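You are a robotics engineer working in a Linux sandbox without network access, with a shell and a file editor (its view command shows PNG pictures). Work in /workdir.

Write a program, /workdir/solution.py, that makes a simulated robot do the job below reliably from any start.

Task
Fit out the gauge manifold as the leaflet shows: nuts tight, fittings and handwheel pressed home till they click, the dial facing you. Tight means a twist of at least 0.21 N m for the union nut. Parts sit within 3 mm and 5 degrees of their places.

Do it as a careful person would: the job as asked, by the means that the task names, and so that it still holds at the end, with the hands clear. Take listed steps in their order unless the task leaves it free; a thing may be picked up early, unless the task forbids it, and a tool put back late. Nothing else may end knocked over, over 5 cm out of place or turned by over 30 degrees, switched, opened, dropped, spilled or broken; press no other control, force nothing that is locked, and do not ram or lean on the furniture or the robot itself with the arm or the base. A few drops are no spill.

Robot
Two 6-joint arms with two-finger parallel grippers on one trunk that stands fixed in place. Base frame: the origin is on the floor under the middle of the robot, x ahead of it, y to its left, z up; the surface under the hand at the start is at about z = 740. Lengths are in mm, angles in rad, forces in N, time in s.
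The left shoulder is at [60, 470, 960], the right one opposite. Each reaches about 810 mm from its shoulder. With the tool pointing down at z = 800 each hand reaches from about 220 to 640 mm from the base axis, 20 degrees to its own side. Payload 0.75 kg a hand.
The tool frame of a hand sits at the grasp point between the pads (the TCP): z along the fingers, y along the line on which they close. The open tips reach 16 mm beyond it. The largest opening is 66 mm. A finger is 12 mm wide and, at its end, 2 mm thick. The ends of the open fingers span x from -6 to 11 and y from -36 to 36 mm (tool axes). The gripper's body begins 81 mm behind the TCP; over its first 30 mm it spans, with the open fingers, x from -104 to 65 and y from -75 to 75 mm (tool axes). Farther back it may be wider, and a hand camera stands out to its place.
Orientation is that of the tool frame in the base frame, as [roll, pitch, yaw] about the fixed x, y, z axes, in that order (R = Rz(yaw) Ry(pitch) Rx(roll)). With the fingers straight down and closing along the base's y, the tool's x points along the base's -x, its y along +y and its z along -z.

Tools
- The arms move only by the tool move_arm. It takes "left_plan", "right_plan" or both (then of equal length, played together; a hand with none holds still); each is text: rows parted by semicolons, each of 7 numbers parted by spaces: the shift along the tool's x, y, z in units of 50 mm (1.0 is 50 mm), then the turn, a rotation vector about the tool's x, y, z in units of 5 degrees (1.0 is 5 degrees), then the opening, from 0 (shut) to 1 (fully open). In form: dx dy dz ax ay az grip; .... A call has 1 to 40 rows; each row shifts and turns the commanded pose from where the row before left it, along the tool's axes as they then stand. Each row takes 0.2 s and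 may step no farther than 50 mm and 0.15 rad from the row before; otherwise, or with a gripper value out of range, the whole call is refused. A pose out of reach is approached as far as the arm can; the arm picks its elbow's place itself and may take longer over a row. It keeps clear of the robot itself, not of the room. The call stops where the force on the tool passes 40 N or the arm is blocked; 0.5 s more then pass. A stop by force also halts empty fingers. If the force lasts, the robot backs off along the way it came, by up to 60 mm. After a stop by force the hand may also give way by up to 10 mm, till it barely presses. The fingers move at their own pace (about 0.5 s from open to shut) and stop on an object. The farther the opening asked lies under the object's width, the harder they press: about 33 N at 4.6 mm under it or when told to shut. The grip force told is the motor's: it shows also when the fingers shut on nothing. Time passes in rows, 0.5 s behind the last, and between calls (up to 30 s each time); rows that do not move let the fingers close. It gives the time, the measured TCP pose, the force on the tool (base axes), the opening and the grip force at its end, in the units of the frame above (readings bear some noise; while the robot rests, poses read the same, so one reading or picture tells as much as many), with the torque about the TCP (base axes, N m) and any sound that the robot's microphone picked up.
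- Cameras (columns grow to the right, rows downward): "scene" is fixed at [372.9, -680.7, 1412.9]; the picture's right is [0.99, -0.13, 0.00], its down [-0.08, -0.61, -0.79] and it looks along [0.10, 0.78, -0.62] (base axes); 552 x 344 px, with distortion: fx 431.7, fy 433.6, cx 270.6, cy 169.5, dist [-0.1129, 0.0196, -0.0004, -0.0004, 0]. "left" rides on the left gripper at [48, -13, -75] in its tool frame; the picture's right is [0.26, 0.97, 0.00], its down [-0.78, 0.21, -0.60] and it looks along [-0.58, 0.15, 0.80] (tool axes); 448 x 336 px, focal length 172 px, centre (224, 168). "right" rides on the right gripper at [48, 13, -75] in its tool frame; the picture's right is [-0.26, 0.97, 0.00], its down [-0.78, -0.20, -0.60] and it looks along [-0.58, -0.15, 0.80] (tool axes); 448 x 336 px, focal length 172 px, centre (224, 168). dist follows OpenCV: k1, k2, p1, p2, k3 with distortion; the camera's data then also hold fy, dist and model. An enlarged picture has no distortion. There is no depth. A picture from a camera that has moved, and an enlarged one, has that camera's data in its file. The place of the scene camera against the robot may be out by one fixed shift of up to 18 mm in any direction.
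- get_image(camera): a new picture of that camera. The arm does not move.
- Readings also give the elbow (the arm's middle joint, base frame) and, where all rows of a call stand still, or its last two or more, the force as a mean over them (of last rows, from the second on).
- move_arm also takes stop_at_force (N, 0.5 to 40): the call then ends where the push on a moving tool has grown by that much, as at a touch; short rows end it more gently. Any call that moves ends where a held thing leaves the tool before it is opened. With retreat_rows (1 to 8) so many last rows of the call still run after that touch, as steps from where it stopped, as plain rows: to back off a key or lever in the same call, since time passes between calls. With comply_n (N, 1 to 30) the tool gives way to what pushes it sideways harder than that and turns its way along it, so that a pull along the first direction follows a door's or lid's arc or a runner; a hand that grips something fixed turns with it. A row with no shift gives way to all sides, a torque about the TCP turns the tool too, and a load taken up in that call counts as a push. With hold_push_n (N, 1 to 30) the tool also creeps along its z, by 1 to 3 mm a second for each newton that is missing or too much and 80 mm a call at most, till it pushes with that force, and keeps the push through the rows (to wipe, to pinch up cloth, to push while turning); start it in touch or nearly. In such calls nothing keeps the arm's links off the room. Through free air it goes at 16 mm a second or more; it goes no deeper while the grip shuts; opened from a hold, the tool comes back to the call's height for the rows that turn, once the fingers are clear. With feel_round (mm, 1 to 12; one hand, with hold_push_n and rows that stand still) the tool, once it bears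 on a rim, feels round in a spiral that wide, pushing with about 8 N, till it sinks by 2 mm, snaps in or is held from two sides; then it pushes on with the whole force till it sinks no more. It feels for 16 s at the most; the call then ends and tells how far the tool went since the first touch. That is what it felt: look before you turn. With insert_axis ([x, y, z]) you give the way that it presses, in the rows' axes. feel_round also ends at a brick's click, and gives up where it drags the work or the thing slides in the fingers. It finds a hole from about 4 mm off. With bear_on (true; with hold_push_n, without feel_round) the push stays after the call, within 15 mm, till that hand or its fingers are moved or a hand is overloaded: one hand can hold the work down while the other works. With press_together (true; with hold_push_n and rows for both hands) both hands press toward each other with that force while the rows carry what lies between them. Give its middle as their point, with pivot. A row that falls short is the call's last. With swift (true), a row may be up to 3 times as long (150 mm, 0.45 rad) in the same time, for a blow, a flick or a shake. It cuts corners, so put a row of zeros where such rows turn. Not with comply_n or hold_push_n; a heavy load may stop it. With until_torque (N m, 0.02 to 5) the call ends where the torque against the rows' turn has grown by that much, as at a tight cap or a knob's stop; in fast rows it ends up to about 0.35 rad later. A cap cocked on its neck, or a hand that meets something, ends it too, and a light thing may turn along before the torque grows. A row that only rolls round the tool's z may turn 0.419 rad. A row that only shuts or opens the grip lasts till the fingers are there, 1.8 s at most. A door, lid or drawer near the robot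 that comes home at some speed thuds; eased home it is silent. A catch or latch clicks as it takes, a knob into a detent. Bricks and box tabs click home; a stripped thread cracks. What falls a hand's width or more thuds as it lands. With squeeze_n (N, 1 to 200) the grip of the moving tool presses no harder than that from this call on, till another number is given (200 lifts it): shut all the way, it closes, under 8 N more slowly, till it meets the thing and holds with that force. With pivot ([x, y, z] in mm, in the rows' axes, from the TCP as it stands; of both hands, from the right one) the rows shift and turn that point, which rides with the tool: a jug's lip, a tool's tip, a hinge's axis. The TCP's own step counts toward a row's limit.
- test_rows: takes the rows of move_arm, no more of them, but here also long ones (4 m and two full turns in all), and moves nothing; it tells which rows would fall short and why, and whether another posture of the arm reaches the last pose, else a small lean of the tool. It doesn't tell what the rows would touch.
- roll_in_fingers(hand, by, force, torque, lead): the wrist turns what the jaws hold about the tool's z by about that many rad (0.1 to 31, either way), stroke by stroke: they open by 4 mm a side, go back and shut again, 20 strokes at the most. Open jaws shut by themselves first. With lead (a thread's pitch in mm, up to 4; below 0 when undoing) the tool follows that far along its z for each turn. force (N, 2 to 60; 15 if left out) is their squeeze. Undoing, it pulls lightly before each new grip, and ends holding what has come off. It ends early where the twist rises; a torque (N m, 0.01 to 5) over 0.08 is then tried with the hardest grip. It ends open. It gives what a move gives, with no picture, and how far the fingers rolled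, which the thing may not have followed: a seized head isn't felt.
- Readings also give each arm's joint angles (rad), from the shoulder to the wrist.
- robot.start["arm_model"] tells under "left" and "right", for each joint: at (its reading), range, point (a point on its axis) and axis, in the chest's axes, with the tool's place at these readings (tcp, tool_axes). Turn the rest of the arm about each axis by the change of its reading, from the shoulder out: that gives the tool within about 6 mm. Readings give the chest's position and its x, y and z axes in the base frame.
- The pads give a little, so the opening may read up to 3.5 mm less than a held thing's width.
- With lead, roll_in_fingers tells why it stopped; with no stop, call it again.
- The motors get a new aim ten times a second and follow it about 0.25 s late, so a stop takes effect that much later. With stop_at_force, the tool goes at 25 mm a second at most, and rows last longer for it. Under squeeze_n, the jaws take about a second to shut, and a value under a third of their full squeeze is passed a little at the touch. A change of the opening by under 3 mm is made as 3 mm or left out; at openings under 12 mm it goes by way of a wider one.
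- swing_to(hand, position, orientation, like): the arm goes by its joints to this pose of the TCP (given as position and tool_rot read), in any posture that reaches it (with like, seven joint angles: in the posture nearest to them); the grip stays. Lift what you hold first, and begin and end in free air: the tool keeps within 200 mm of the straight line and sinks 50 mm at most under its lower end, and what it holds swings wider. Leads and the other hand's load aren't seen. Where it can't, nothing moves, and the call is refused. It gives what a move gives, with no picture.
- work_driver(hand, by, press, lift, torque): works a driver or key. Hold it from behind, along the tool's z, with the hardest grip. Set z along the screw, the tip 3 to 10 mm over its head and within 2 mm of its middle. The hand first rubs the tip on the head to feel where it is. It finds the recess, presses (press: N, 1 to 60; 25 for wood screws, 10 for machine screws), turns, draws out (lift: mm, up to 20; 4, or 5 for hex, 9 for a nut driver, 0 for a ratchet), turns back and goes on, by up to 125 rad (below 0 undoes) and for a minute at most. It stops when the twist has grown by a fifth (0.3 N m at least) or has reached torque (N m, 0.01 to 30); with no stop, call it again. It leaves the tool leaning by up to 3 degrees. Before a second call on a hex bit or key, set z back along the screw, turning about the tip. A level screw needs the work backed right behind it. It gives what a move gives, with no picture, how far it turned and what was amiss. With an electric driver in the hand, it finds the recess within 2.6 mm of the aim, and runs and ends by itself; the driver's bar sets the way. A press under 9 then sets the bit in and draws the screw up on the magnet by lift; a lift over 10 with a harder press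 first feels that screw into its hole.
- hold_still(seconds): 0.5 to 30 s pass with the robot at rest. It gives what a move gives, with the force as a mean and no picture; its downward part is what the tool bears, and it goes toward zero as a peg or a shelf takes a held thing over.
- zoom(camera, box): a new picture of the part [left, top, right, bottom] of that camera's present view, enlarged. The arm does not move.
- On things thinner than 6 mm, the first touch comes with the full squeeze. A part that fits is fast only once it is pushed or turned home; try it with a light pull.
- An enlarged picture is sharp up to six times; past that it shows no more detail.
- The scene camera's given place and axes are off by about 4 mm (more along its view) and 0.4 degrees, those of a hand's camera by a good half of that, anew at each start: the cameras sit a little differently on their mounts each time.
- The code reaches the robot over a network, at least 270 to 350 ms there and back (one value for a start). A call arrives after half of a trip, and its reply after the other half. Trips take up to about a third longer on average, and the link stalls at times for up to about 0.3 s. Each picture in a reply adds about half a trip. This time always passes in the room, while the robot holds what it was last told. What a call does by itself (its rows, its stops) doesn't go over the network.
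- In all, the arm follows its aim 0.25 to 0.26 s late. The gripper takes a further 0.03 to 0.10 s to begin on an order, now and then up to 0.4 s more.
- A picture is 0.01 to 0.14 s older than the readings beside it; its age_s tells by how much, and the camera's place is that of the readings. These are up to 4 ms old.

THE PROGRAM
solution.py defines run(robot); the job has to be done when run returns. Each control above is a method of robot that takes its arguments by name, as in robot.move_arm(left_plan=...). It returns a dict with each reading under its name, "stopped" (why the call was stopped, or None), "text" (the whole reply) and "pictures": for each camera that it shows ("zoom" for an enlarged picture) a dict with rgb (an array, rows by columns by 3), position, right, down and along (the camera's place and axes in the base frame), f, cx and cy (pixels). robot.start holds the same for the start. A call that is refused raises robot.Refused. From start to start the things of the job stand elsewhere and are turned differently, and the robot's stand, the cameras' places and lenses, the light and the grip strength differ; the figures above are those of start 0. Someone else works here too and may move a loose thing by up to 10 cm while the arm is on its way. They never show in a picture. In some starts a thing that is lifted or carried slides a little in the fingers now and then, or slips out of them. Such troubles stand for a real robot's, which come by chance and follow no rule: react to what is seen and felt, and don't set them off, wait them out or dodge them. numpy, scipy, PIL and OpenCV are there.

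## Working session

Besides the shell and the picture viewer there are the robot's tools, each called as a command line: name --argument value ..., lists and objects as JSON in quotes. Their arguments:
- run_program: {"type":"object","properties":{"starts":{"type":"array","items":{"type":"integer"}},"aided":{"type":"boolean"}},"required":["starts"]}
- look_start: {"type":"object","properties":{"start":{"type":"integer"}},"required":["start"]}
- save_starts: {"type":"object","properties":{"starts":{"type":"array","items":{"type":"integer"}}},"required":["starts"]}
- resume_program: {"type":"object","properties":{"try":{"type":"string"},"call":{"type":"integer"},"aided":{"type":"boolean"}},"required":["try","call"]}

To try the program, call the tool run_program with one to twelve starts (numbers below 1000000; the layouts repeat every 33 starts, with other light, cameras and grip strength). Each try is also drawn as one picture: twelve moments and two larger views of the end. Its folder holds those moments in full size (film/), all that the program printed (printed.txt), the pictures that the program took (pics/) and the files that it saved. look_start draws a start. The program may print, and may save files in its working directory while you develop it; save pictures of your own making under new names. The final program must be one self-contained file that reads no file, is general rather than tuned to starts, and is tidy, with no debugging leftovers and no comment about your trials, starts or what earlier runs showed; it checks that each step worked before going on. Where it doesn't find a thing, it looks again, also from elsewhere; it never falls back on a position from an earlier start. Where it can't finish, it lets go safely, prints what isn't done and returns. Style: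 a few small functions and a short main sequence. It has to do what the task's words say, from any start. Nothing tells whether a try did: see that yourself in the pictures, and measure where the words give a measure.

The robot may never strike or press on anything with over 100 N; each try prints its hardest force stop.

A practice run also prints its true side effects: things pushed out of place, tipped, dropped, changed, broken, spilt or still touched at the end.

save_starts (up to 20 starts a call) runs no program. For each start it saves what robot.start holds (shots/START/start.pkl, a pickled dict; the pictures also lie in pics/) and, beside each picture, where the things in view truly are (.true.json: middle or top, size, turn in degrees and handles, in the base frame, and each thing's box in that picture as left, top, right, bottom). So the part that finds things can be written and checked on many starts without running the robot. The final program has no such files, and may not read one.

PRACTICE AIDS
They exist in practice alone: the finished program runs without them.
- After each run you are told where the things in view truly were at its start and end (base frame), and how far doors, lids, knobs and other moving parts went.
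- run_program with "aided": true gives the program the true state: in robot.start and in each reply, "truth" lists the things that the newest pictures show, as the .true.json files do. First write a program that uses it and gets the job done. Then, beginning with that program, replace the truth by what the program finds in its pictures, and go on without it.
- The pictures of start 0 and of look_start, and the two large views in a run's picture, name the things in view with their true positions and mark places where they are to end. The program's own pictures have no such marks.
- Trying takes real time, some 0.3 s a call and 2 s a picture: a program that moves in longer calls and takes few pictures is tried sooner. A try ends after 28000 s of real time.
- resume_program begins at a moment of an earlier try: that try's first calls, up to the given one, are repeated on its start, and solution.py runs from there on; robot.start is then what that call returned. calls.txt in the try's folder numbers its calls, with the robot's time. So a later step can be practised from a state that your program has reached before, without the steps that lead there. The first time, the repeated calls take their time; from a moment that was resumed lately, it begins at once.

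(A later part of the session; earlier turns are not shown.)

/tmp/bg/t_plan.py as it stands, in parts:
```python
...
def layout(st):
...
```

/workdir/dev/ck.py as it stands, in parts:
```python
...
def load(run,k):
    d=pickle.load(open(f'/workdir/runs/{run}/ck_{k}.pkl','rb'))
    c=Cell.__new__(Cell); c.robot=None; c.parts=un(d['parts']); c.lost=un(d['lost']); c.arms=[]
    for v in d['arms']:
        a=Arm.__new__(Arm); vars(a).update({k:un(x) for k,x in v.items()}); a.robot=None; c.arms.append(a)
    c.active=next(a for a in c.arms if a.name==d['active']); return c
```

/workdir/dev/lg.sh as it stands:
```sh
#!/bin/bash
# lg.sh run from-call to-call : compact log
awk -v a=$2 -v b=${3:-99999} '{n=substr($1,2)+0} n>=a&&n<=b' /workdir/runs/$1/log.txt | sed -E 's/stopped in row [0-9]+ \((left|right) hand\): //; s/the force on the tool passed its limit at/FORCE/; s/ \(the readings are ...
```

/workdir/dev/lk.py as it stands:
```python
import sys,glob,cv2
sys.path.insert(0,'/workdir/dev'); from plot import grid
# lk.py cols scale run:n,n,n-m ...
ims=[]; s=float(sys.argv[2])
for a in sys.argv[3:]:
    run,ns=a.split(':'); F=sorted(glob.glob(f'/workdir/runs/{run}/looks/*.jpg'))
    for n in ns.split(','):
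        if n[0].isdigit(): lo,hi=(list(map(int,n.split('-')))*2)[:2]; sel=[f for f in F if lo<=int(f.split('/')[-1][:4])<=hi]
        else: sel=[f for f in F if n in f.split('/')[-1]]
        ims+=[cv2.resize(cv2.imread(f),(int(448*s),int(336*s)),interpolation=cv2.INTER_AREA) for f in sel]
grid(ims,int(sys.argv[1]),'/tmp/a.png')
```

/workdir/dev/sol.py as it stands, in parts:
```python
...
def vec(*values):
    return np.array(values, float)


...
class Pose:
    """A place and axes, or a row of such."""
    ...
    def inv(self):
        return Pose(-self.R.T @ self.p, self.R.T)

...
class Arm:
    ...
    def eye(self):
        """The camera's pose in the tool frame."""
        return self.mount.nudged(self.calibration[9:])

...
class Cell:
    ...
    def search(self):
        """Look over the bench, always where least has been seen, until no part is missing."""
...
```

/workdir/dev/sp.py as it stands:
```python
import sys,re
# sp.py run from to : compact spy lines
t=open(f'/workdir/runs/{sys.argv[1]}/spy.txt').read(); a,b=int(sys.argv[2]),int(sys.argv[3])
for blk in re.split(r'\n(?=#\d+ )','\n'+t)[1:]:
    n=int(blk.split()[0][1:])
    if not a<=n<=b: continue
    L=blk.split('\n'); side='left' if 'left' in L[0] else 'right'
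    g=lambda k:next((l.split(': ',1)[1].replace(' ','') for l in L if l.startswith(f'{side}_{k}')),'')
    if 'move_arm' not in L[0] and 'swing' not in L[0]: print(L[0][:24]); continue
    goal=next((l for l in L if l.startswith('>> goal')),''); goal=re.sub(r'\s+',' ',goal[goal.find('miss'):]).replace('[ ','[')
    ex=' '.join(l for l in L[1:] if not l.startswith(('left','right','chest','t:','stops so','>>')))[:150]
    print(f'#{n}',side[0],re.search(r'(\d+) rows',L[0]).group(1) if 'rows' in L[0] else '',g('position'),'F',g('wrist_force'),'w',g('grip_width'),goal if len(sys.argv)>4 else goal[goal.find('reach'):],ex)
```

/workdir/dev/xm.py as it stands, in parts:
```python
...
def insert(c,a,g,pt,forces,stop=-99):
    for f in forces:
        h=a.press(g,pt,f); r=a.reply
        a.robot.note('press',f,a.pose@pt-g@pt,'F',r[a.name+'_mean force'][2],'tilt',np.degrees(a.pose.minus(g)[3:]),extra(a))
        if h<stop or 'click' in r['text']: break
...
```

```bash
cd /workdir/dev; python3 sp.py 034_start7 97 102 v | cut -c1-330; grep -A22 '^#99 ' ../runs/034_start7/spy.txt | grep -v '^right\|^chest' | cut -c1-400; echo; grep -A22 '^#246 ' ../runs/034_start7/spy.txt | grep -v '^right\|^chest' | cut -c1-400;  grep -A22 '^#283 ' ../runs/034_start18/spy.txt | grep -v '^right\|^chest' | cut -c1-400; ./lg.sh 034_start7 307 345
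```

```text
#97 l 40 [317.5,14.4,850.7] F [-3.1,11.1,3.1] w 65.9 miss [0.15 0.35 0.35 -0.07 -0.29 0.2 ] read-aim [0.19 0.33 0.72 -0.36 0.14 0.19] sense [-1 1 -1 1 -1 1] reach 428 
#98 l 2 [317.8,13.4,851.6] F [-2.5,7.7,2.9] w 41.0  
#99 l 9 [319.8,9.5,830.7] F [-0.4,-2.4,9.9] w 41.0  
#100 l 2 [319.8,9.7,830.3] F [0.6,-2.7,9.4] w 41.0  
#101 l 3 [318.3,9.8,842.5] F [2.4,-1.5,-7.1] w 41.0 miss [0.01 0.31 0.26 0.6 -0.42 -1.18] read-aim [-0. 2.76 0.81 0.48 -0.33 -1.09] sense [0 -1 -1 -1 1 1] reach 428 
#102 l 11 [318.7,10.9,829.6] F [0.7,0.5,9.5] w 41.0  
#99 move_arm {'left_plan': '9 rows'}
t: 228.9
left_position: [319.8, 9.5, 830.7]
left_tool_rot: [-3.105, -0.721, -0.528]
left_wrist_force: [-0.4, -2.4, 9.9]
left_ft_torque: [0.52, 0.73, 0.09]
left_grip_width: 41.0
left_finger_force: 0.2
left_joint angles: [1.229, 0.545, 0.0, 1.782, -1.126, 0.527, -1.503]
left_elbow: [128.8, 276.0, 1186.1]
left hand out of reach, approached as far as the arm can: row 4 (row 4: the arm would meet the robot's body; short by 4.0 mm and 0.0 rad)
left joints allow a turn about the tool's z of: [1.571, -4.538]
>> !! Upset a pose was out of reach

#246 move_arm {'left_plan': '2 rows'}
t: 486.9
left_position: [296.1, 10.6, 777.6]
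left_tool_rot: [3.068, 0.887, 3.131]
left_wrist_force: [-2.7, 7.4, 6.3]
left_ft_torque: [0.26, -0.29, 0.3]
left_grip_width: 30.8
left_finger_force: 33.2
left_joint angles: [1.4, 0.85, 0.0, 1.494, -1.087, 1.059, 2.124]
left_elbow: [105.0, 208.9, 1112.9]
left hand out of reach, approached as far as the arm can: row 1 (row 1: the arm would meet the robot's body; short by 4.0 mm and 0.0 rad)
left joints allow a turn about the tool's z of: [1.047, -0.873]
the left wrist leant on something, up to 15 N
#283 move_arm {'left_plan': '2 rows'}
t: 540.3
left_position: [307.9, -12.4, 759.8]
left_tool_rot: [2.733, -0.618, 1.344]
left_wrist_force: [-2.4, 9.2, 4.2]
left_ft_torque: [0.03, 0.1, 0.05]
left_grip_width: 41.0
left_finger_force: 0.1
left_joint angles: [1.318, 1.227, 0.0, 0.668, -0.641, 1.606, -0.515]
left_elbow: [136.1, 177.2, 1005.0]
left hand out of reach, approached as far as the arm can: row 1 (row 1: joint 2 at its end (1 is at the shoulder); short by 4.0 mm and 0.0 rad)
left joints allow a turn about the tool's z of: [0.349, -3.491]
>> !! Upset a pose was out of reach
#307 look nut n42 s0.67 True at [-155.7,-99.6,20.1] moved [2.3,5.8,4.1] tilt 91.2 
#307 carried False
#307 REST nut 90 is 91
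#307 CARRY nut [-155.7,-99.6,20.1] tilt 91 left cost 60 cant 5 tool 47/42 reach 425/519 to [-150.0,-110.0,18.5]
#311 look nut n119 s0.68 True at [-156.9,-101.8,17.3] moved [-1.2,-2.2,-2.8] tilt 92.2 
#323 hand nut n95 s0.62 moved(tool) [0.6,-0.4,-0.4] [-0.1,-0.3,-0.1] w 30.5
#326 hand nut n106 s0.69 moved(tool) [0.3,-0.4,-0.1] [0.2,-0.4,-0.1] w 30.5
#337 !! Upset FORCE 40 N
#339 hand nut n106 s0.69 moved(tool) [0.4,-0.4,-0.1] [0.1,-0.3,-0.1] w 30.5
#342 hand nut n108 s0.70 moved(tool) [0.3,-0.4,-0.0] [-0.0,-0.5,-0.1] w 30.5
```

```bash
cd /workdir/dev; for s in 0 13 15; do echo "=== $s"; ./lg.sh 034_start$s 0 | grep -E 'CARRY|!!|carried|hand' | sed -E 's/moved\(tool\)//; s/ reach / r/' | cut -c1-150 | awk '/CARRY/{n=0} /hand /{if(n++>0) next} {print}' | head -50; done
```

```text
=== 0
#31 spot [-192.5,84.6] nut n70 s0.89 [-192.6,79.9,0.7] tilt 0 missing ['ferrule', 'nut', 'handwheel']
#32 spot [43.3,-20.9] nut n133 s0.91 [37.4,-19.5,0.4] tilt 0 missing ['ferrule', 'nut', 'handwheel']
#33 spot [116.7,-230.6] nut n131 s0.88 [113.0,-219.1,0.8] tilt 0 missing ['ferrule', 'nut', 'handwheel']
#34 spot [-139.9,-61.5] nut n84 s0.86 [-142.1,-61.6,0.2] tilt 0 missing ['ferrule', 'handwheel']
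#35 spot [-74.7,47.4] ferrule n86 s0.81 [-70.9,47.6,0.5] tilt 0 missing ['ferrule', 'handwheel']
#36 spot [-58.4,8.1] ferrule n66 s0.84 [-54.3,9.6,0.3] tilt 0 missing ['ferrule', 'handwheel']
#37 spot [217.9,115.1] handwheel n71 s0.39 [228.5,98.0,-0.0] tilt 0 missing ['ferrule', 'handwheel']
#40 spot [-172.1,238.9] ferrule n15 s0.18 [-166.0,240.5,0.0] tilt 0 missing ['ferrule', 'handwheel']
#43 spot [-152.3,-135.8] handwheel n148 s0.80 [-162.2,-142.8,-0.5] tilt 0 missing ['ferrule']
#47 spot [218.6,115.4] handwheel n58 s0.32 [228.1,96.1,-0.0] tilt 0 missing ['ferrule']
#54 spot [-210.0,238.4] handwheel n23 s0.16 [-192.9,237.7,-0.3] tilt 0 missing ['ferrule']
#58 spot [23.4,-161.6] handwheel n42 s0.53 [10.9,-157.7,0.0] tilt 0 missing ['ferrule']
#59 spot [24.0,-134.5] handwheel n43 s0.54 [25.9,-115.2,-0.1] tilt 0 missing ['ferrule']
#66 CARRY ferrule [162.6,145.1,0.2] tilt 0 left cost 98 cant 14 tool 29/24 r551/448 to [0.0,120.0,50.7]
#79 hand ferrule n72 s0.96  [-0.4,-2.1,-0.3] [14.9,-0.6,-0.7] w 15.2
#116 carried True
#116 CARRY ferrule [69.0,209.6,0.4] tilt 0 left cost 82 cant 16 tool 19/10 r486/544 to [0.0,54.0,50.7]
#125 hand ferrule n89 s0.95  [0.4,-2.3,0.3] [15.3,-0.2,-0.2] w 15.2
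#133 !! Upset FORCE 40 N
#134 !! Upset the ferrule slipped out
#138 CARRY ferrule [-3.9,55.0,55.7] tilt 5 left cost 77 cant 11 tool 14/10 r539/544 to [0.0,54.0,50.7]
#155 !! Upset the fingers did not close on the ferrule
#159 CARRY ferrule [-2.7,55.9,55.7] tilt 5 left cost 80 cant 11 tool 16/10 r542/545 to [0.0,54.0,50.7]
#172 !! Upset the fingers did not close on the ferrule
#176 CARRY ferrule [-1.2,54.0,53.9] tilt 6 left cost 96 cant 11 tool 20/12 r541/541 to [0.0,54.0,50.7]
#185 !! Upset the held thing left the tool
#186 !! Upset the ferrule slipped out
#190 CARRY ferrule [0.4,54.0,51.9] tilt 5 right cost 130 cant 9 tool 37/34 r538/543 to [0.0,54.0,50.7]
#220 carried False
#220 CARRY ferrule [0.1,54.4,51.9] tilt 8 left cost 112 cant 8 tool 14/12 r541/539 to [0.0,54.0,50.7]
#262 carried True
#262 CARRY ferrule [-54.3,9.6,0.3] tilt 0 right cost 89 cant 15 tool 24/18 r515/546 to [0.0,-12.0,50.7]
#271 hand ferrule n76 s0.84  [-1.1,-2.1,0.6] [14.9,-0.9,-0.5] w 15.4
#304 carried True
#304 CARRY ferrule [-70.9,47.6,0.5] tilt 0 right cost 82 cant 16 tool 17/6 r551/542 to [0.0,-78.0,50.7]
#315 hand ferrule n80 s0.88  [-0.3,-1.3,-0.9] [9.8,-0.8,-0.0] w 15.4
#344 carried False
#344 CARRY ferrule [0.1,-78.4,51.9] tilt 5 right cost 114 cant 13 tool 13/6 r529/539 to [0.0,-78.0,50.7]
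#352 !! Upset the held thing left the tool
#353 !! Upset the ferrule slipped out
#364 CARRY ferrule [-6.8,-78.3,56.8] tilt 4 right cost 74 cant 12 tool 13/6 r535/542 to [0.0,-78.0,50.7]
#374 !! Upset the ferrule is not where it was
#394 spot [219.5,116.1] handwheel n64 s0.35 [225.2,93.4,-0.0] tilt 0 missing ['ferrule']
#395 spot [-68.8,237.9] handwheel n41 s0.37 [-59.9,248.3,0.1] tilt 0 missing ['ferrule']
#398 spot [25.0,-134.2] handwheel n46 s0.58 [25.7,-115.2,0.1] tilt 0 missing ['ferrule']
#406 spot [-210.8,241.3] handwheel n38 s0.24 [-190.4,242.2,-0.1] tilt 0 missing ['ferrule']
#418 CARRY ferrule [-7.1,-77.8,54.5] tilt 5 right cost 77 cant 11 tool 13/6 r511/544 to [0.0,-78.0,50.7]
#429 !! Upset the ferrule is not where it was
#436 CARRY ferrule [-5.6,-78.8,55.4] tilt 7 right cost 73 cant 8 tool 10/6 r525/544 to [0.0,-78.0,50.7]
#446 !! Upset the ferrule is not where it was
=== 13
#36 spot [-87.8,-0.1] nut n152 s0.79 [-84.0,-3.0,0.7] tilt 0 missing ['ferrule', 'nut', 'handwheel']
#37 spot [50.9,28.7] nut n146 s0.84 [45.0,30.3,1.5] tilt 0 missing ['ferrule', 'nut', 'handwheel']
#38 spot [-154.9,-2.1] nut n127 s0.89 [-155.7,-3.4,1.7] tilt 0 missing ['ferrule', 'nut', 'handwheel']
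#39 spot [-77.2,41.4] ferrule n94 s0.80 [-72.6,42.2,1.4] tilt 0 missing ['ferrule', 'nut', 'handwheel']
#40 spot [-99.2,-95.5] handwheel n136 s0.86 [-111.0,-102.4,1.4] tilt 0 missing ['ferrule', 'nut']
#52 CARRY ferrule [67.4,195.3,0.5] tilt 0 left cost 76 cant 16 tool 16/0 r533/536 to [0.0,120.0,50.7]
#65 !! Upset the fingers did not close on the ferrule
#75 CARRY ferrule [104.2,184.2,0.4] tilt 0 left cost 78 cant 16 tool 16/0 r537/536 to [0.0,120.0,50.7]
#90 hand ferrule n83 s0.87  [0.1,-2.4,0.5] [16.7,0.1,0.0] w 15.6
#122 carried True
#122 CARRY ferrule [-137.0,223.0,0.4] tilt 0 left cost 83 cant 16 tool 19/10 r303/544 to [0.0,54.0,50.7]
#133 hand ferrule n89 s0.93  [-0.2,-2.5,0.1] [15.7,-0.4,-0.3] w 15.4
#158 carried True
#158 CARRY ferrule [-74.7,122.5,0.3] tilt 0 left cost 95 cant 15 tool 25/20 r391/557 to [0.0,-12.0,50.7]
#166 !! Upset the fingers did not close on the ferrule
#171 CARRY ferrule [-46.0,190.8,0.3] tilt 0 left cost 98 cant 15 tool 25/20 r370/559 to [0.0,-12.0,50.7]
#180 !! Upset the fingers did not close on the ferrule
#184 CARRY ferrule [-40.3,199.3,0.3] tilt 0 left cost 98 cant 15 tool 27/22 r376/552 to [0.0,-12.0,50.7]
#195 hand ferrule n77 s0.92  [0.8,0.4,-1.8] [-3.0,0.2,1.3] w 15.0
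#244 carried True
#244 CARRY ferrule [-72.6,42.2,1.4] tilt 0 right cost 81 cant 16 tool 18/8 r547/540 to [0.0,-78.0,50.7]
#255 !! Upset the fingers did not close on the ferrule
#262 CARRY nut [-84.0,-3.0,0.7] tilt 0 left cost 140 cant 16 tool 16/0 r540/487 to [-140.0,60.0,-0.0]
#274 hand nut n137 s0.83  [-0.9,-1.4,2.3] [6.6,0.2,-0.0] w 31.0
#288 carried True
#288 CARRY ferrule [-72.9,25.6,7.1] tilt 90 right cost 137 cant 10 tool 24/68 r551/532 to [0.0,-78.0,50.7]
#299 hand ferrule n49 s0.73  [-0.3,-0.9,0.6] [6.3,1.9,-2.4] w 14.3
#300 !! Upset the held thing left the tool
#305 CARRY ferrule [-127.5,12.1,0.2] tilt 0 right cost 81 cant 16 tool 18/8 r515/541 to [0.0,-78.0,50.7]
#317 !! Upset the fingers did not close on the ferrule
#323 spot [-160.0,235.3] handwheel n102 s0.59 [-176.1,262.4,0.7] tilt 0 missing []
#323 CARRY ferrule [-171.8,237.3,10.6] tilt 91 left cost 114 cant -2 tool 35/54 r439/535 to [0.0,-78.0,50.7]
#334 !! Upset the ferrule is not where it was
#353 spot [-34.8,-87.2] handwheel n88 s0.51 [-35.2,-102.4,0.1] tilt 0 missing ['ferrule']
#358 CARRY ferrule [-66.0,258.3,12.3] tilt 90 left cost 116 cant -0 tool 23/66 r475/544 to [0.0,-78.0,50.7]
#369 !! Upset the ferrule is not where it was
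#377 CARRY ferrule [-126.8,34.1,0.1] tilt 0 right cost 86 cant 16 tool 18/8 r528/541 to [0.0,-78.0,50.7]
#389 hand ferrule n79 s0.86  [-0.6,-2.3,0.8] [16.8,-0.6,-0.3] w 15.6
#432 carried True
#432 CARRY nut [-139.7,60.0,1.6] tilt 0 left cost 66 cant 16 tool 16/0 r473/535 to [0.0,120.0,51.7]
#443 hand nut n137 s0.82  [-0.3,-1.6,2.6] [7.4,-0.2,0.0] w 31.7
#468 carried True
#468 CARRY nut [-113.3,-237.6,0.4] tilt 0 right cost 99 cant 13 tool 35/32 r447/553 to [0.0,54.0,51.7]
#480 hand nut n107 s0.83  [-0.1,-1.9,1.7] [9.6,-1.0,-0.6] w 31.1
#501 carried False
#501 CARRY nut [-0.7,53.1,51.5] tilt 1 left cost 66 cant 15 tool 18/10 r536/544 to [0.0,54.0,51.7]
#516 hand nut n131 s0.83  [2.5,-0.2,5.3] [0.3,0.0,-0.1] w 30.5
#517 !! Upset the held thing left the tool
#521 CARRY nut [0.3,54.2,52.1] tilt 0 left cost 67 cant 16 tool 19/10 r522/545 to [0.0,54.0,51.7]
#544 hand nut n127 s0.85  [1.7,-0.2,2.4] [0.6,-0.3,-0.1] w 30.6
=== 15
#31 spot [-74.8,13.7] nut n155 s0.81 [-70.7,12.1,0.7] tilt 0 missing ['ferrule', 'nut', 'handwheel']
#32 spot [-79.5,136.5] ferrule n101 s0.88 [-75.4,135.2,1.2] tilt 0 missing ['ferrule', 'nut', 'handwheel']
#33 spot [-54.6,-64.0] nut n172 s0.91 [-51.7,-60.7,1.6] tilt 1 missing ['ferrule', 'nut', 'handwheel']
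#34 spot [50.3,-53.6] ferrule n92 s0.78 [50.8,-54.5,1.1] tilt 0 missing ['ferrule', 'nut', 'handwheel']
#35 spot [53.0,5.3] ferrule n95 s0.81 [56.3,3.5,1.2] tilt 0 missing ['ferrule', 'nut', 'handwheel']
#38 spot [-140.0,-135.7] nut n161 s0.83 [-138.1,-131.4,1.0] tilt 0 missing ['ferrule', 'nut', 'handwheel']
#39 spot [-186.7,-217.8] nut n157 s0.89 [-181.0,-210.0,1.1] tilt 0 missing ['ferrule', 'handwheel']
#40 spot [-157.2,-64.6] handwheel n149 s0.85 [-142.1,-58.9,1.4] tilt 0 missing ['ferrule']
#44 spot [218.6,-47.5] handwheel n75 s0.41 [210.1,-45.0,-0.2] tilt 0 missing ['ferrule']
#45 spot [225.8,-13.9] handwheel n78 s0.55 [208.8,-13.4,0.1] tilt 0 missing ['ferrule']
#46 spot [226.8,-130.6] handwheel n72 s0.40 [221.6,-113.6,0.4] tilt 0 missing ['ferrule']
#47 spot [220.6,-172.3] handwheel n66 s0.36 [225.9,-143.9,0.1] tilt 0 missing ['ferrule']
#48 spot [26.9,-133.3] handwheel n19 s0.53 [5.9,-143.8,0.0] tilt 0 missing ['ferrule']
#49 spot [28.3,61.0] handwheel n52 s0.47 [23.2,73.7,-0.1] tilt 0 missing ['ferrule']
#52 CARRY ferrule [-61.5,201.7,1.1] tilt 0 left cost 58 cant 8 tool 13/10 r430/540 to [0.0,120.0,50.7]
#64 hand ferrule n87 s0.94  [0.8,-1.3,1.3] [7.2,-0.0,-0.1] w 15.0
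#91 carried True
#91 CARRY ferrule [56.3,3.5,1.2] tilt 0 right cost 71 cant 7 tool 23/22 r539/544 to [0.0,54.0,50.7]
#104 hand ferrule n69 s0.80  [-0.1,-1.0,-0.3] [8.1,-0.1,-0.4] w 15.0
#133 carried True
#133 CARRY ferrule [50.8,-54.5,1.1] tilt 0 right cost 58 cant 8 tool 13/10 r538/538 to [0.0,-12.0,50.7]
#142 hand ferrule n77 s0.89  [0.1,-1.2,0.5] [8.3,-0.1,-0.1] w 15.0
#176 carried True
#176 CARRY ferrule [-75.4,135.2,1.2] tilt 0 right cost 76 cant 7 tool 25/24 r553/442 to [0.0,-78.0,50.7]
#185 hand ferrule n79 s0.94  [-1.0,-1.3,0.7] [8.1,-0.5,-0.3] w 14.7
#216 carried True
#216 CARRY nut [-181.0,-210.0,1.1] tilt 0 right cost 79 cant 6 tool 37/36 r422/546 to [0.0,120.0,51.7]
#229 hand nut n138 s0.86  [1.7,-0.4,0.0] [1.2,2.7,0.8] w 31.4
#254 carried True
#254 CARRY nut [-138.1,-131.4,1.0] tilt 0 right cost 65 cant 8 tool 18/16 r329/565 to [0.0,54.0,51.7]
#266 hand nut n123 s0.84  [0.3,-1.2,0.7] [5.5,0.4,-1.6] w 31.4
#288 carried True
#288 CARRY nut [-51.7,-60.7,1.6] tilt 1 right cost 46 cant 7 tool 11/8 r464/545 to [0.0,-12.0,51.7]
#299 hand nut n123 s0.84  [0.1,0.0,-1.7] [0.5,0.1,-0.1] w 30.4
#328 carried True
#328 CARRY nut [-70.7,12.1,0.7] tilt 0 right cost 43 cant 8 tool 8/0 r530/530 to [0.0,-78.0,51.7]
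#336 hand nut n143 s0.86  [0.5,-0.9,1.6] [3.6,0.2,-0.0] w 31.0
#359 carried True
#359 CARRY handwheel [-142.1,-58.9,1.4] tilt 0 right cost 37 cant 8 tool 8/0 r439/492 to [0.0,-140.0,49.5]
#362 look handwheel n142 s0.79 True at [-143.2,-59.6,0.1] moved [-1.1,-0.7,-1.2] tilt 0.4 
#370 hand handwheel n77 s0.63  [-5.4,-0.3,1.6] [1.7,-16.4,-2.1] w 30.7
#409 look handwheel n138 s0.78 True at [-0.3,-140.1,49.7] moved [-0.3,-0.1,0.2] tilt 0.6 
#409 carried True
```

View /workdir/runs/034_start7/film.png

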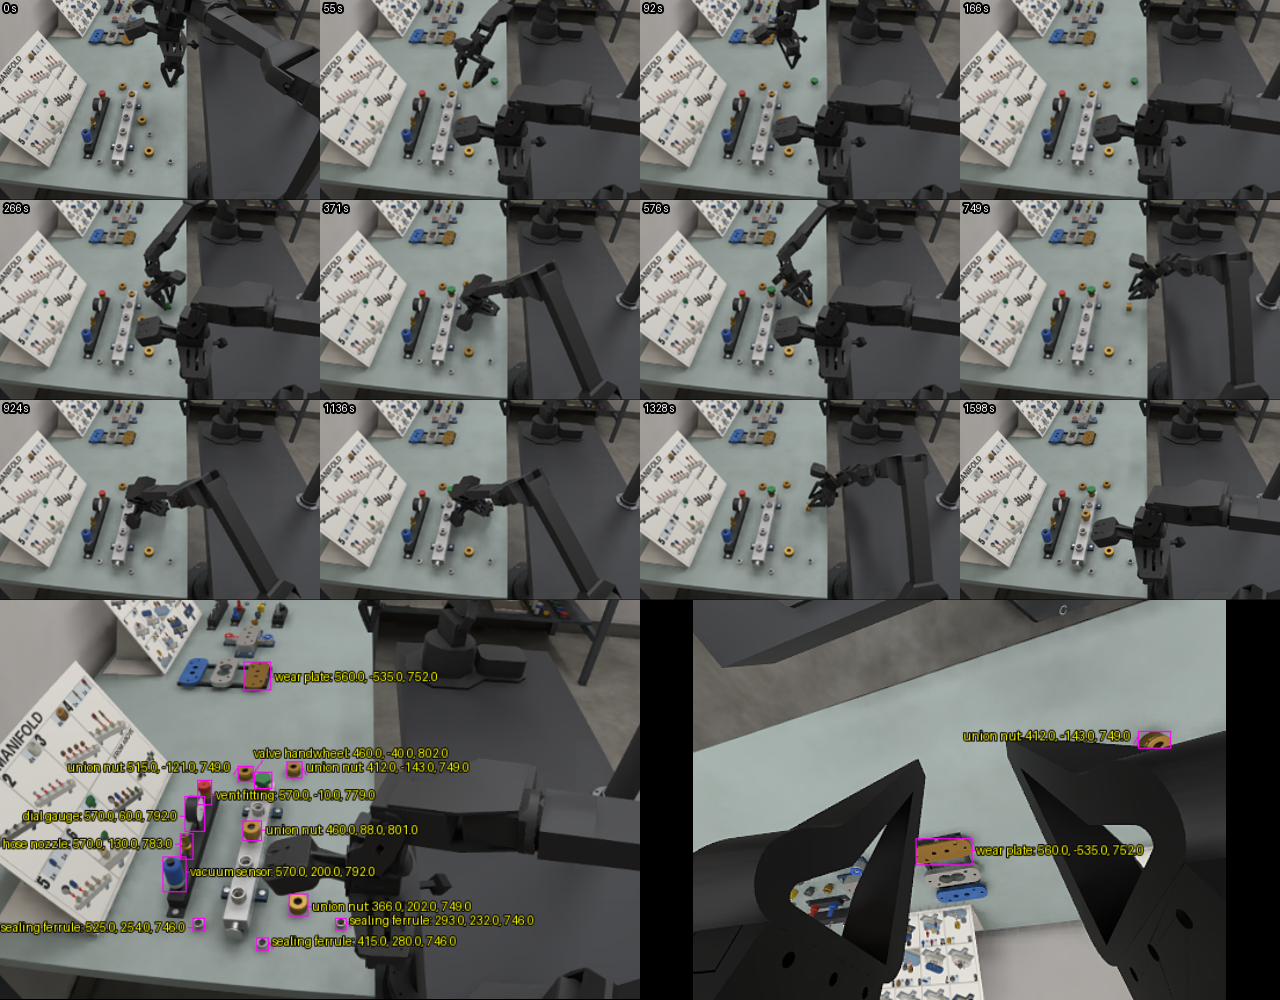

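```bash
cd /workdir/dev; cat x_body.py | head -60; grep -l "leant" ../runs/03*/spy.txt; grep -h "leant" ../runs/03[1-4]*/spy.txt | sort | uniq -c | sort -rn | head -20; python3 sp.py 034_start7 326 338 | cut -c1-250
```

```text
import pickle
def run(robot):
    out=[]
    for name in ('right','left'):
        a=Arm(robot,name); a.swing_exactly(Pose(vec(300,200*a.side,900),attitude(0,0)))
        cur=forward(a.aim).shifted(SHOULDERS[name])
        for tilt in ((0,35,50,65) if name=='right' else (55,)):
          for head in ((0,) if tilt==0 else (-40,0,40,80)):
            for y in (-330,-220,-110,0,110):
              for z in (770,860):
                yy=-y*a.side
                g=Pose(vec(380,yy,z),attitude(-head*a.side,tilt))
                d=g.minus(cur); rows=[np.r_[cur.R.T@d[:3]/50,np.degrees(cur.R.T@d[3:])/5]]+[np.r_[g.R.T@vec(-8,0,0)/50,0,0,0]]*39
                plan='; '.join(' '.join(f'{v:.5f}' for v in (*r,1)) for r in rows)
                try: t=robot.test_rows(**{name+'_plan':plan})['text']
                except robot.Refused as e: t='REF '+str(e)
                out.append((name,tilt,head,y,z,g.p,g.R,t))
    pickle.dump(out,open('body.pkl','wb'))
../runs/034_start7/spy.txt
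     13 the left wrist leant on something, up to 8 N
      7 the left wrist leant on something, up to 10 N
      6 the left wrist leant on something, up to 9 N
      6 the left wrist leant on something, up to 11 N
      5 the left wrist leant on something, up to 12 N
      4 the left wrist leant on something, up to 14 N
      3 the left wrist leant on something, up to 16 N
      3 the left wrist leant on something, up to 13 N
      2 the left wrist leant on something, up to 7 N
      2 the left wrist leant on something, up to 15 N
      1 the left wrist leant on something, up to 6 N
      1 the left wrist leant on something, up to 19 N
      1 >> push False 6.9@0/1.7!the left wrist leant on something, up to 8 N 6.7@1/1.4!the left wrist leant on something, up to 10 N 5.3@2/1.4!the left wrist leant on something, up to 13 N 5.3@2/1.4!the left wrist leant on something, up to 8 N
      1 >> push False 5.6@0/0.5!the left wrist leant on something, up to 8 N 5.3@1/0.3!the left wrist leant on something, up to 8 N 4.4@2/0.8!the left wrist leant on something, up to 16 N 3.9@2/1.0!the left wrist leant on something, up to 14 N 4.1@2/1.0!the left wrist leant on something, up to 10 N
#326 zoom {'camera': 'le
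#327 l 3 [331.1,-4.1,783.0] F [-12.0,11.2,12.6] w 30.5 reach 520 
#328 l 2 [329.3,-2.4,783.7] F [-2.8,-0.9,7.0] w 30.5 reach 519 
#329 l 3 [330.9,-3.8,783.1] F [-3.0,0.9,16.4] w 30.5 reach 518 
#330 l 2 [329.9,-2.8,783.8] F [2.3,-4.0,11.0] w 30.5 reach 519 
#331 l 3 [330.2,-3.3,782.8] F [-7.6,7.9,20.3] w 30.5 reach 518 
#332 l 3 [330.6,-3.6,782.3] F [-6.1,5.6,24.2] w 30.5 reach 518 
#333 l 2 [329.3,-2.4,783.5] F [-9.0,4.8,17.1] w 30.5 reach 518 
#334 l 3 [330.4,-3.6,782.9] F [-5.1,1.9,28.6] w 30.5 reach 518 
#335 l 2 [329.6,-2.9,783.5] F [-1.3,-2.5,19.3] w 30.5 reach 518 
#336 l 3 [329.9,-3.1,783.2] F [-3.4,1.0,32.0] w 30.5 reach 518 
#337 l 2 [329.8,-3.2,782.5] F [1.1,-2.9,-0.2] w 30.5  stopped in row 2 (left hand): the force on the tool passed its limit at 40 N (the readings are from after the stop); the commanded pose is now the mea
#338 l 4 [326.4,-0.8,783.1] F [2.0,-2.7,-5.5] w 30.5 reach 517 
```

```bash
cd /workdir/dev; cat > /tmp/q4.py <<'E'
import sys,re,glob; sys.path.insert(0,'/workdir/dev')
from t_plan import *
t=open('/workdir/runs/034_start7/spy.txt').read()
B={int(b.split()[0][1:]):b for b in re.split(r'\n(?=#\d+ )','\n'+t)[1:]}
def read(n):
    g=lambda k:vec(*eval(re.search(k+r': (\[.*\])',B[n]).group(1)))
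    return Pose(g('left_position'),Rotation.from_euler('xyz',g('left_tool_rot')).as_matrix()),g('left_wrist_force')
c,M=layout(7); eye=c.arms[0].mount
for look,ns in ((326,(327,331,334,336)),(None,(243,244,245,246))):
  if look:
    d=pickle.load(open(glob.glob(f'/workdir/runs/034_start7/looks/{look:04d}_hand*.pkl')[0],'rb'))['pic']; tool=Pose(d['p'],d['R'])@eye.inv()
    r0,_=read(look-2)
  for n in ns:
    r,F=read(n); T=tool@r0.inv()@r if look else r
    print(n,F,'tcp',T.p,'axes z',T.R[2].round(2).tolist(),'bracket',[(T@vec(x,y,z)).round().tolist() for x,z in((-102,-94),) for y in (-24,24)],'wrist',T@vec(0,0,-200),'leant' in B[n])
for n,b in B.items():
    if 'leant' in b or "robot's body" in b:
        r,F=read(n); print(n,r@vec(0,0,-200),r@vec(0,0,-150),r.R[:,0],re.search(r'up to \d+|body',b).group(0),end=' | ') if n%4==0 else 0
E
python3 /tmp/q4.py; cat /tmp/bg/b.txt | cut -c1-420 | grep -v " ok " | head -40; grep -c " ok " /tmp/bg/b.txt
```

```text
327 [-12.   11.2  12.6] tcp [-139.2 -101.1   31.9] axes z [0.67, 0.0, -0.74] bracket [[-25.0, -19.0, 34.0], [-60.0, 15.0, 34.0]] wrist [-46.   -5.6 180.9] False
331 [-7.6  7.9 20.3] tcp [-140.1 -100.2   31.8] axes z [0.67, 0.0, -0.75] bracket [[-25.0, -19.0, 34.0], [-59.0, 15.0, 34.0]] wrist [-46.2  -5.6 180.8] False
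334 [-5.1  1.9 28.6] tcp [-139.9 -100.5   31.9] axes z [0.67, -0.0, -0.74] bracket [[-25.0, -19.0, 34.0], [-59.0, 15.0, 34.0]] wrist [-46.1  -5.4 180.6] False
336 [-3.4  1.  32. ] tcp [-140.4 -100.1   32.2] axes z [0.67, -0.0, -0.74] bracket [[-25.0, -19.0, 34.0], [-59.0, 15.0, 34.0]] wrist [-46.2  -4.8 180.7] False
106 FAIL [460   0] 8 13s fer[176, -82] r c0 t52/52 r1.1/1.3 s572/526 | !no arm can get at the nut | [('ven', 110, -110), ('dia', 110, -40), ('hos', 110, 30), ('sen', 110, 100), ('nut', 222, -49), ('han', -55, 23)]
114 FAIL [460 100] 3 9s !no arm can get at the ferrule | [('ven', 110, -110), ('dia', 110, -40), ('hos', 110, 30), ('sen', 110, 100), ('fer', 210, -55), ('nut', -166, 57), ('nut', -168, -227), ('nut', 66, 138), ('nut', -92, 1), ('han', -109, -257)]
128 FAIL [460   0] 3 5s !no arm can get at the ferrule | [('ven', 110, -110), ('dia', 110, -40), ('hos', 110, 30), ('sen', 110, 100), ('fer', 223, -28), ('nut', 61, -262), ('nut', -101, -252), ('nut', 170, 151), ('nut', -141, -105), ('han', 67, 153)]
132 FAIL [460 -50] 8 15s !no arm can get at the nut | [('ven', 110, -110), ('dia', 110, -40), ('hos', 110, 30), ('sen', 110, 100), ('nut', 185, 54), ('han', -108, 158)]
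158 FAIL [510  50] 3 6s !no arm can get at the ferrule | [('ven', 110, -110), ('dia', 110, -40), ('hos', 110, 30), ('sen', 110, 100), ('fer', 146, -78), ('nut', -129, -113), ('nut', -83, 143), ('nut', -52, -75), ('nut', -37, 171), ('han', 50, 194)]
164 FAIL [460  50] 4 14s !no arm can get at the ferrule | [('ven', 110, -110), ('dia', 110, -40), ('hos', 110, 30), ('sen', 110, 100), ('fer', 203, -26), ('nut', -195, 219), ('nut', -66, 16), ('nut', -76, 89), ('nut', -94, -170), ('han', -65, -64)]
10001 FAIL [510  50] 3 7s !no arm can get at the ferrule | [('ven', 110, -110), ('dia', 110, -40), ('hos', 110, 30), ('sen', 110, 100), ('fer', 148, -87), ('nut', -94, -3), ('nut', 175, 124), ('nut', 49, 212), ('nut', -102, 165), ('han', -64, 218)]
10003 FAIL [ 460 -100] 25 47s nut[191, -78] r c-7 t25/24 r2.9/9.0 s566/539 | dia[110, -40] r c15 t24/24 r20.0/20.0 s528/559 | drop dial[-61.  82.] t90 | dia[-61, 82] r c-0 t4/4 r1.6/1.6 s536/507>st | dia[-150, 100] r c0 t2/2 r1.8/1.8 s515/522>st | !fitting the dial did not succeed | [('sen', 110, 100), ('han', -150, 160), ('dia', -150, 50)]
10004 FAIL [510  50] 14 12s drop ferrule[-37.   2.] t0 | dia[110, -40] l c-37 t44/44 r8.6/16.2 s587/411 | drop dial[ 88. 182.] t90 | dia[88, 182] l c0 t29/68 r0.8/16.5 s503/458 | drop sensor[56. 91.] t90 | !no arm can get at the sensor | [('han', -101, -186), ('sen', 56, 91)]
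10006 FAIL [460 100] 5 29s drop ferrule[-40.  52.] t90 | fer[-40, 52] l c15 t15/0 r0.3/4.5 s426/553>st | !no arm can get at the ferrule | [('ven', 110, -110), ('dia', 110, -40), ('hos', 110, 30), ('sen', 110, 100), ('fer', 214, -65), ('nut', -66, -28), ('nut', -53, 182), ('nut', -145, -250), ('nut', -124, 111), ('han', -102, -76)]
10007 FAIL [460 -50] 3 5s !no arm can get at the ferrule | [('ven', 110, -110), ('dia', 110, -40), ('hos', 110, 30), ('sen', 110, 100), ('fer', 178, 37), ('nut', -48, -241), ('nut', -151, -169), ('nut', -40, 38), ('nut', -131, -117), ('han', -69, 197)]
10013 FAIL [460   0] 15 64s drop nut[ 46. -34.] t180 | nut[46, -34] r c8 t10/6 r1.9/5.3 s589/513>st | drop nut[-176.   -5.] t90 | dia[110, -40] r c37 t44/44 r6.1/16.2 s529/572 | drop sensor[-50.   4.] t90 | sen[-50, 4] l c20 t31/66 r1.1/13.6 s470/531 | !no arm can get at the handwheel | [('han', 222, -20)]
10014 FAIL [460  50] 8 34s drop nut[40. 28.] t90 | !no arm can get at the nut | [('ven', 110, -110), ('dia', 110, -40), ('hos', 110, 30), ('sen', 110, 100), ('han', 180, 134), ('nut', 40, 28)]
10018 FAIL [460   0] 4 8s drop ferrule[-33. 112.] t90 | !no arm can get at the ferrule | [('ven', 110, -110), ('dia', 110, -40), ('hos', 110, 30), ('sen', 110, 100), ('nut', -40, -199), ('nut', 169, 73), ('nut', -57, 191), ('nut', -115, 57), ('han', 222, 81), ('fer', -33, 112)]
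10019 FAIL [510   0] 4 19s drop ferrule[30.  2.] t90 | !no arm can get at the ferrule | [('ven', 110, -110), ('dia', 110, -40), ('hos', 110, 30), ('sen', 110, 100), ('nut', 3, 211), ('nut', -96, 52), ('nut', -149, -73), ('nut', 63, -203), ('han', -107, -257), ('fer', 30, 2)]
10023 FAIL [460 -50] 4 17s fer[45, 18] r c8 t14/12 r3.8/1.4 s574/488 | drop ferrule[ 32. -80.] t90 | !no arm can get at the ferrule | [('ven', 110, -110), ('dia', 110, -40), ('hos', 110, 30), ('sen', 110, 100), ('nut', -134, 134), ('nut', -75, 222), ('nut', -135, -143), ('nut', -186, 124), ('han', -52, 42), ('fer', 32, -80)]
10030 FAIL [460  50] 4 12s drop ferrule[-76. -71.] t90 | !no arm can get at the ferrule | [('ven', 110, -110), ('dia', 110, -40), ('hos', 110, 30), ('sen', 110, 100), ('fer', 188, -79), ('nut', -68, 17), ('nut', -123, 144), ('nut', -183, 89), ('nut', -158, -43), ('han', -72, 89)]
10033 FAIL [460 -50] 7 11s !no arm can get at the nut | [('ven', 110, -110), ('dia', 110, -40), ('hos', 110, 30), ('sen', 110, 100), ('nut', 192, 60), ('han', -161, 82)]
10036 FAIL [460  50] 8 21s drop nut[60. 12.] t90 | nut[60, 12] r c5 t36/54 r0.7/8.0 s584/531 | !no arm can get at the nut | [('ven', 110, -110), ('dia', 110, -40), ('hos', 110, 30), ('sen', 110, 100), ('nut', 225, -40), ('han', -199, 22)]
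10038 FAIL [460   0] 5 28s drop ferrule[32. 45.] t90 | !no arm can get at the ferrule | [('ven', 110, -110), ('dia', 110, -40), ('hos', 110, 30), ('sen', 110, 100), ('nut', -75, 91), ('nut', -80, -195), ('nut', 72, 190), ('nut', 27, 207), ('han', 163, 132), ('fer', 32, 45)]
10040 FAIL [460  50] 3 6s !no arm can get at the ferrule | [('ven', 110, -110), ('dia', 110, -40), ('hos', 110, 30), ('sen', 110, 100), ('fer', 197, -34), ('nut', -43, -19), ('nut', 57, 168), ('nut', 67, 214), ('nut', -32, 212), ('han', -82, 44)]
10042 FAIL [510   0] 4 14s drop ferrule[ 34. -23.] t90 | !no arm can get at the ferrule | [('ven', 110, -110), ('dia', 110, -40), ('hos', 110, 30), ('sen', 110, 100), ('nut', -39, 10), ('nut', -91, -22), ('nut', -94, 95), ('nut', -119, -134), ('han', -95, -229), ('fer', 34, -23)]
10052 FAIL [ 460 -100] 5 15s drop ferrule[-31. -77.] t90 | !no arm can get at the ferrule | [('ven', 110, -110), ('dia', 110, -40), ('hos', 110, 30), ('sen', 110, 100), ('nut', -193, 122), ('nut', -148, -78), ('nut', 50, -81), ('nut', 174, 58), ('han', -53, 169), ('fer', -31, -77)]
40Traceback (most recent call last):
  File "/tmp/q4.py", line 14, in <module>
    r,F=read(n); T=tool@r0.inv()@r if look else r
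        ~~~~^^^
  File "/tmp/q4.py", line 7, in read
    return Pose(g('left_position'),Rotation.from_euler('xyz',g('left_tool_rot')).as_matrix()),g('left_wrist_force')
                ~^^^^^^^^^^^^^^^^^
  File "/tmp/q4.py", line 6, in <lambda>
    g=lambda k:vec(*eval(re.search(k+r': (\[.*\])',B[n]).group(1)))
                         ^^^^^^^^^^^^^^^^^^^^^^^^^^^^^^^^^^^^^
AttributeError: 'NoneType' object has no attribute 'group'
```

```bash
cd /workdir/dev; ./lg.sh 034_start0 336 470 | grep -v spot | cut -c1-190 | head -50; python3 lk.py 4 0.62 034_start0:344,363,369,374,417,424,429,435
```

```text
#340 push True 5.6@0/0.2 4.2@0/0.4 4.2@0/0.4 4.1@1/0.4 4.0@2/0.3 3.2@3/0.5 3.0@3/0.4 3.0@4/0.4 2.8@5/0.2 2.8@6/0.3 2.9@7/0.6 2.4@9/0.7 2.4@9/0.5 2.3@10/0.7 2.2@12/0.8 0.7@15/1.1 0.7@15/1.0
#344 look ferrule n79 s0.88 True at [0.1,-78.4,51.9] moved [0.1,-0.4,1.2] tilt 4.8 
#344 carried False
#344 CARRY ferrule [0.1,-78.4,51.9] tilt 5 right cost 114 cant 13 tool 13/6 reach 529/539 to [0.0,-78.0,50.7]
#347 look ferrule n75 s0.83 True at [0.5,-77.6,52.8] moved [0.4,0.8,0.9] tilt 6.3 
#352 !! Upset the held thing left the tool
#353 !! Upset the ferrule slipped out
#353 recover 
#357 look ferrule n23 s0.24 False at [-6.1,-80.1,51.9] moved [2.6,3.1,-5.7] tilt 2.8 
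#364 look ferrule n73 s0.62 True at [-6.8,-78.3,56.8] moved [1.9,4.9,-0.8] tilt 4.4 
#364 searched v110,-110 d110,-40 h110,30 s110,100 n-193,80 n37,-20 n113,-219 n-142,-62 h-162,-143 f-7,-78 missing []
#364 CARRY ferrule [-6.8,-78.3,56.8] tilt 4 right cost 74 cant 12 tool 13/6 reach 535/542 to [0.0,-78.0,50.7]
#369 look ferrule n65 s0.60 False at [-6.6,-79.5,54.6] moved [0.3,-1.3,-2.2] tilt 4.8 
#374 look ferrule n65 s0.55 False at [-5.2,-78.9,56.3] moved [1.7,-0.7,-0.5] tilt 1.5 
#374 !! Upset the ferrule is not where it was
#374 recover 
#378 look ferrule n66 s0.56 False at [-5.3,-78.8,56.2] moved [1.5,-0.5,-0.6] tilt 2.0 
#381 look ferrule n71 s0.61 False at [-6.1,-78.3,56.2] moved [0.8,-0.1,-0.6] tilt 4.9 
#387 look ferrule n59 s0.58 False at [-6.4,-80.4,54.0] moved [0.5,-2.2,-2.8] tilt 3.1 
#390 look ferrule n72 s0.61 False at [-5.2,-79.5,57.3] moved [1.6,-1.2,0.5] tilt 6.0 
#401 look ferrule n63 s0.54 False at [-6.9,-78.5,55.8] moved [-0.0,-0.3,-1.0] tilt 4.0 
#404 look ferrule n50 s0.47 False at [-7.0,-77.3,57.5] moved [-0.2,0.9,0.7] tilt 5.0 
#418 look ferrule n69 s0.64 True at [-7.1,-77.8,54.5] moved [-0.3,0.4,-2.3] tilt 5.1 
#418 searched v110,-110 d110,-40 h110,30 s110,100 n-193,80 n113,-219 n-142,-62 h-162,-143 n37,-19 f-7,-78 missing []
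#418 CARRY ferrule [-7.1,-77.8,54.5] tilt 5 right cost 77 cant 11 tool 13/6 reach 511/544 to [0.0,-78.0,50.7]
#424 look ferrule n70 s0.59 False at [-5.7,-78.0,57.4] moved [1.4,-0.2,2.9] tilt 7.6 
#429 look ferrule n69 s0.58 False at [-4.5,-79.1,55.6] moved [2.7,-1.3,1.0] tilt 4.2 
#429 !! Upset the ferrule is not where it was
#429 recover 
#433 look ferrule n63 s0.59 False at [-4.8,-79.3,54.4] moved [2.3,-1.5,-0.1] tilt 2.7 
#436 look ferrule n75 s0.66 True at [-5.6,-78.8,55.4] moved [1.6,-0.9,0.8] tilt 7.5 
#436 searched v110,-110 d110,-40 h110,30 s110,100 n-193,80 n113,-219 n-142,-62 h-162,-143 n37,-19 f-6,-79 missing []
#436 CARRY ferrule [-5.6,-78.8,55.4] tilt 7 right cost 73 cant 8 tool 10/6 reach 525/544 to [0.0,-78.0,50.7]
#441 look ferrule n70 s0.60 False at [-3.8,-78.7,56.3] moved [1.8,0.0,0.9] tilt 8.0 
#446 look ferrule n64 s0.56 False at [-3.9,-79.4,54.8] moved [1.6,-0.6,-0.6] tilt 5.6 
#446 !! Upset the ferrule is not where it was
#446 recover 
#450 look ferrule n60 s0.61 False at [-4.8,-79.4,54.0] moved [0.8,-0.6,-1.4] tilt 4.1 
#453 look ferrule n75 s0.67 True at [-4.4,-79.0,54.7] moved [1.1,-0.3,-0.6] tilt 9.8 
#453 searched v110,-110 d110,-40 h110,30 s110,100 n-193,80 n113,-219 n-142,-62 h-162,-143 n37,-19 f-4,-79 missing []
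#453 CARRY ferrule [-4.4,-79.0,54.7] tilt 10 right cost 76 cant 6 tool 9/8 reach 538/542 to [0.0,-78.0,50.7]
#458 look ferrule n47 s0.48 False at [-4.5,-80.0,52.4] moved [-0.0,-1.0,-2.3] tilt 8.6 
#463 look ferrule n58 s0.56 False at [-3.5,-79.4,54.1] moved [0.9,-0.4,-0.7] tilt 8.1 
#463 !! Upset the ferrule is not where it was
#463 recover 
#467 look ferrule n56 s0.57 False at [-4.1,-79.7,53.3] moved [0.3,-0.7,-1.4] tilt 7.6 
#470 look ferrule n66 s0.69 True at [-3.6,-79.1,53.3] moved [0.8,-0.0,-1.4] tilt 9.8 
#470 searched v110,-110 d110,-40 h110,30 s110,100 n-193,80 n113,-219 n-142,-62 h-162,-143 n37,-19 f-4,-79 missing []
#470 CARRY ferrule [-3.6,-79.1,53.3] tilt 10 right cost 82 cant 8 tool 8/6 reach 542/540 to [0.0,-78.0,50.7]
```

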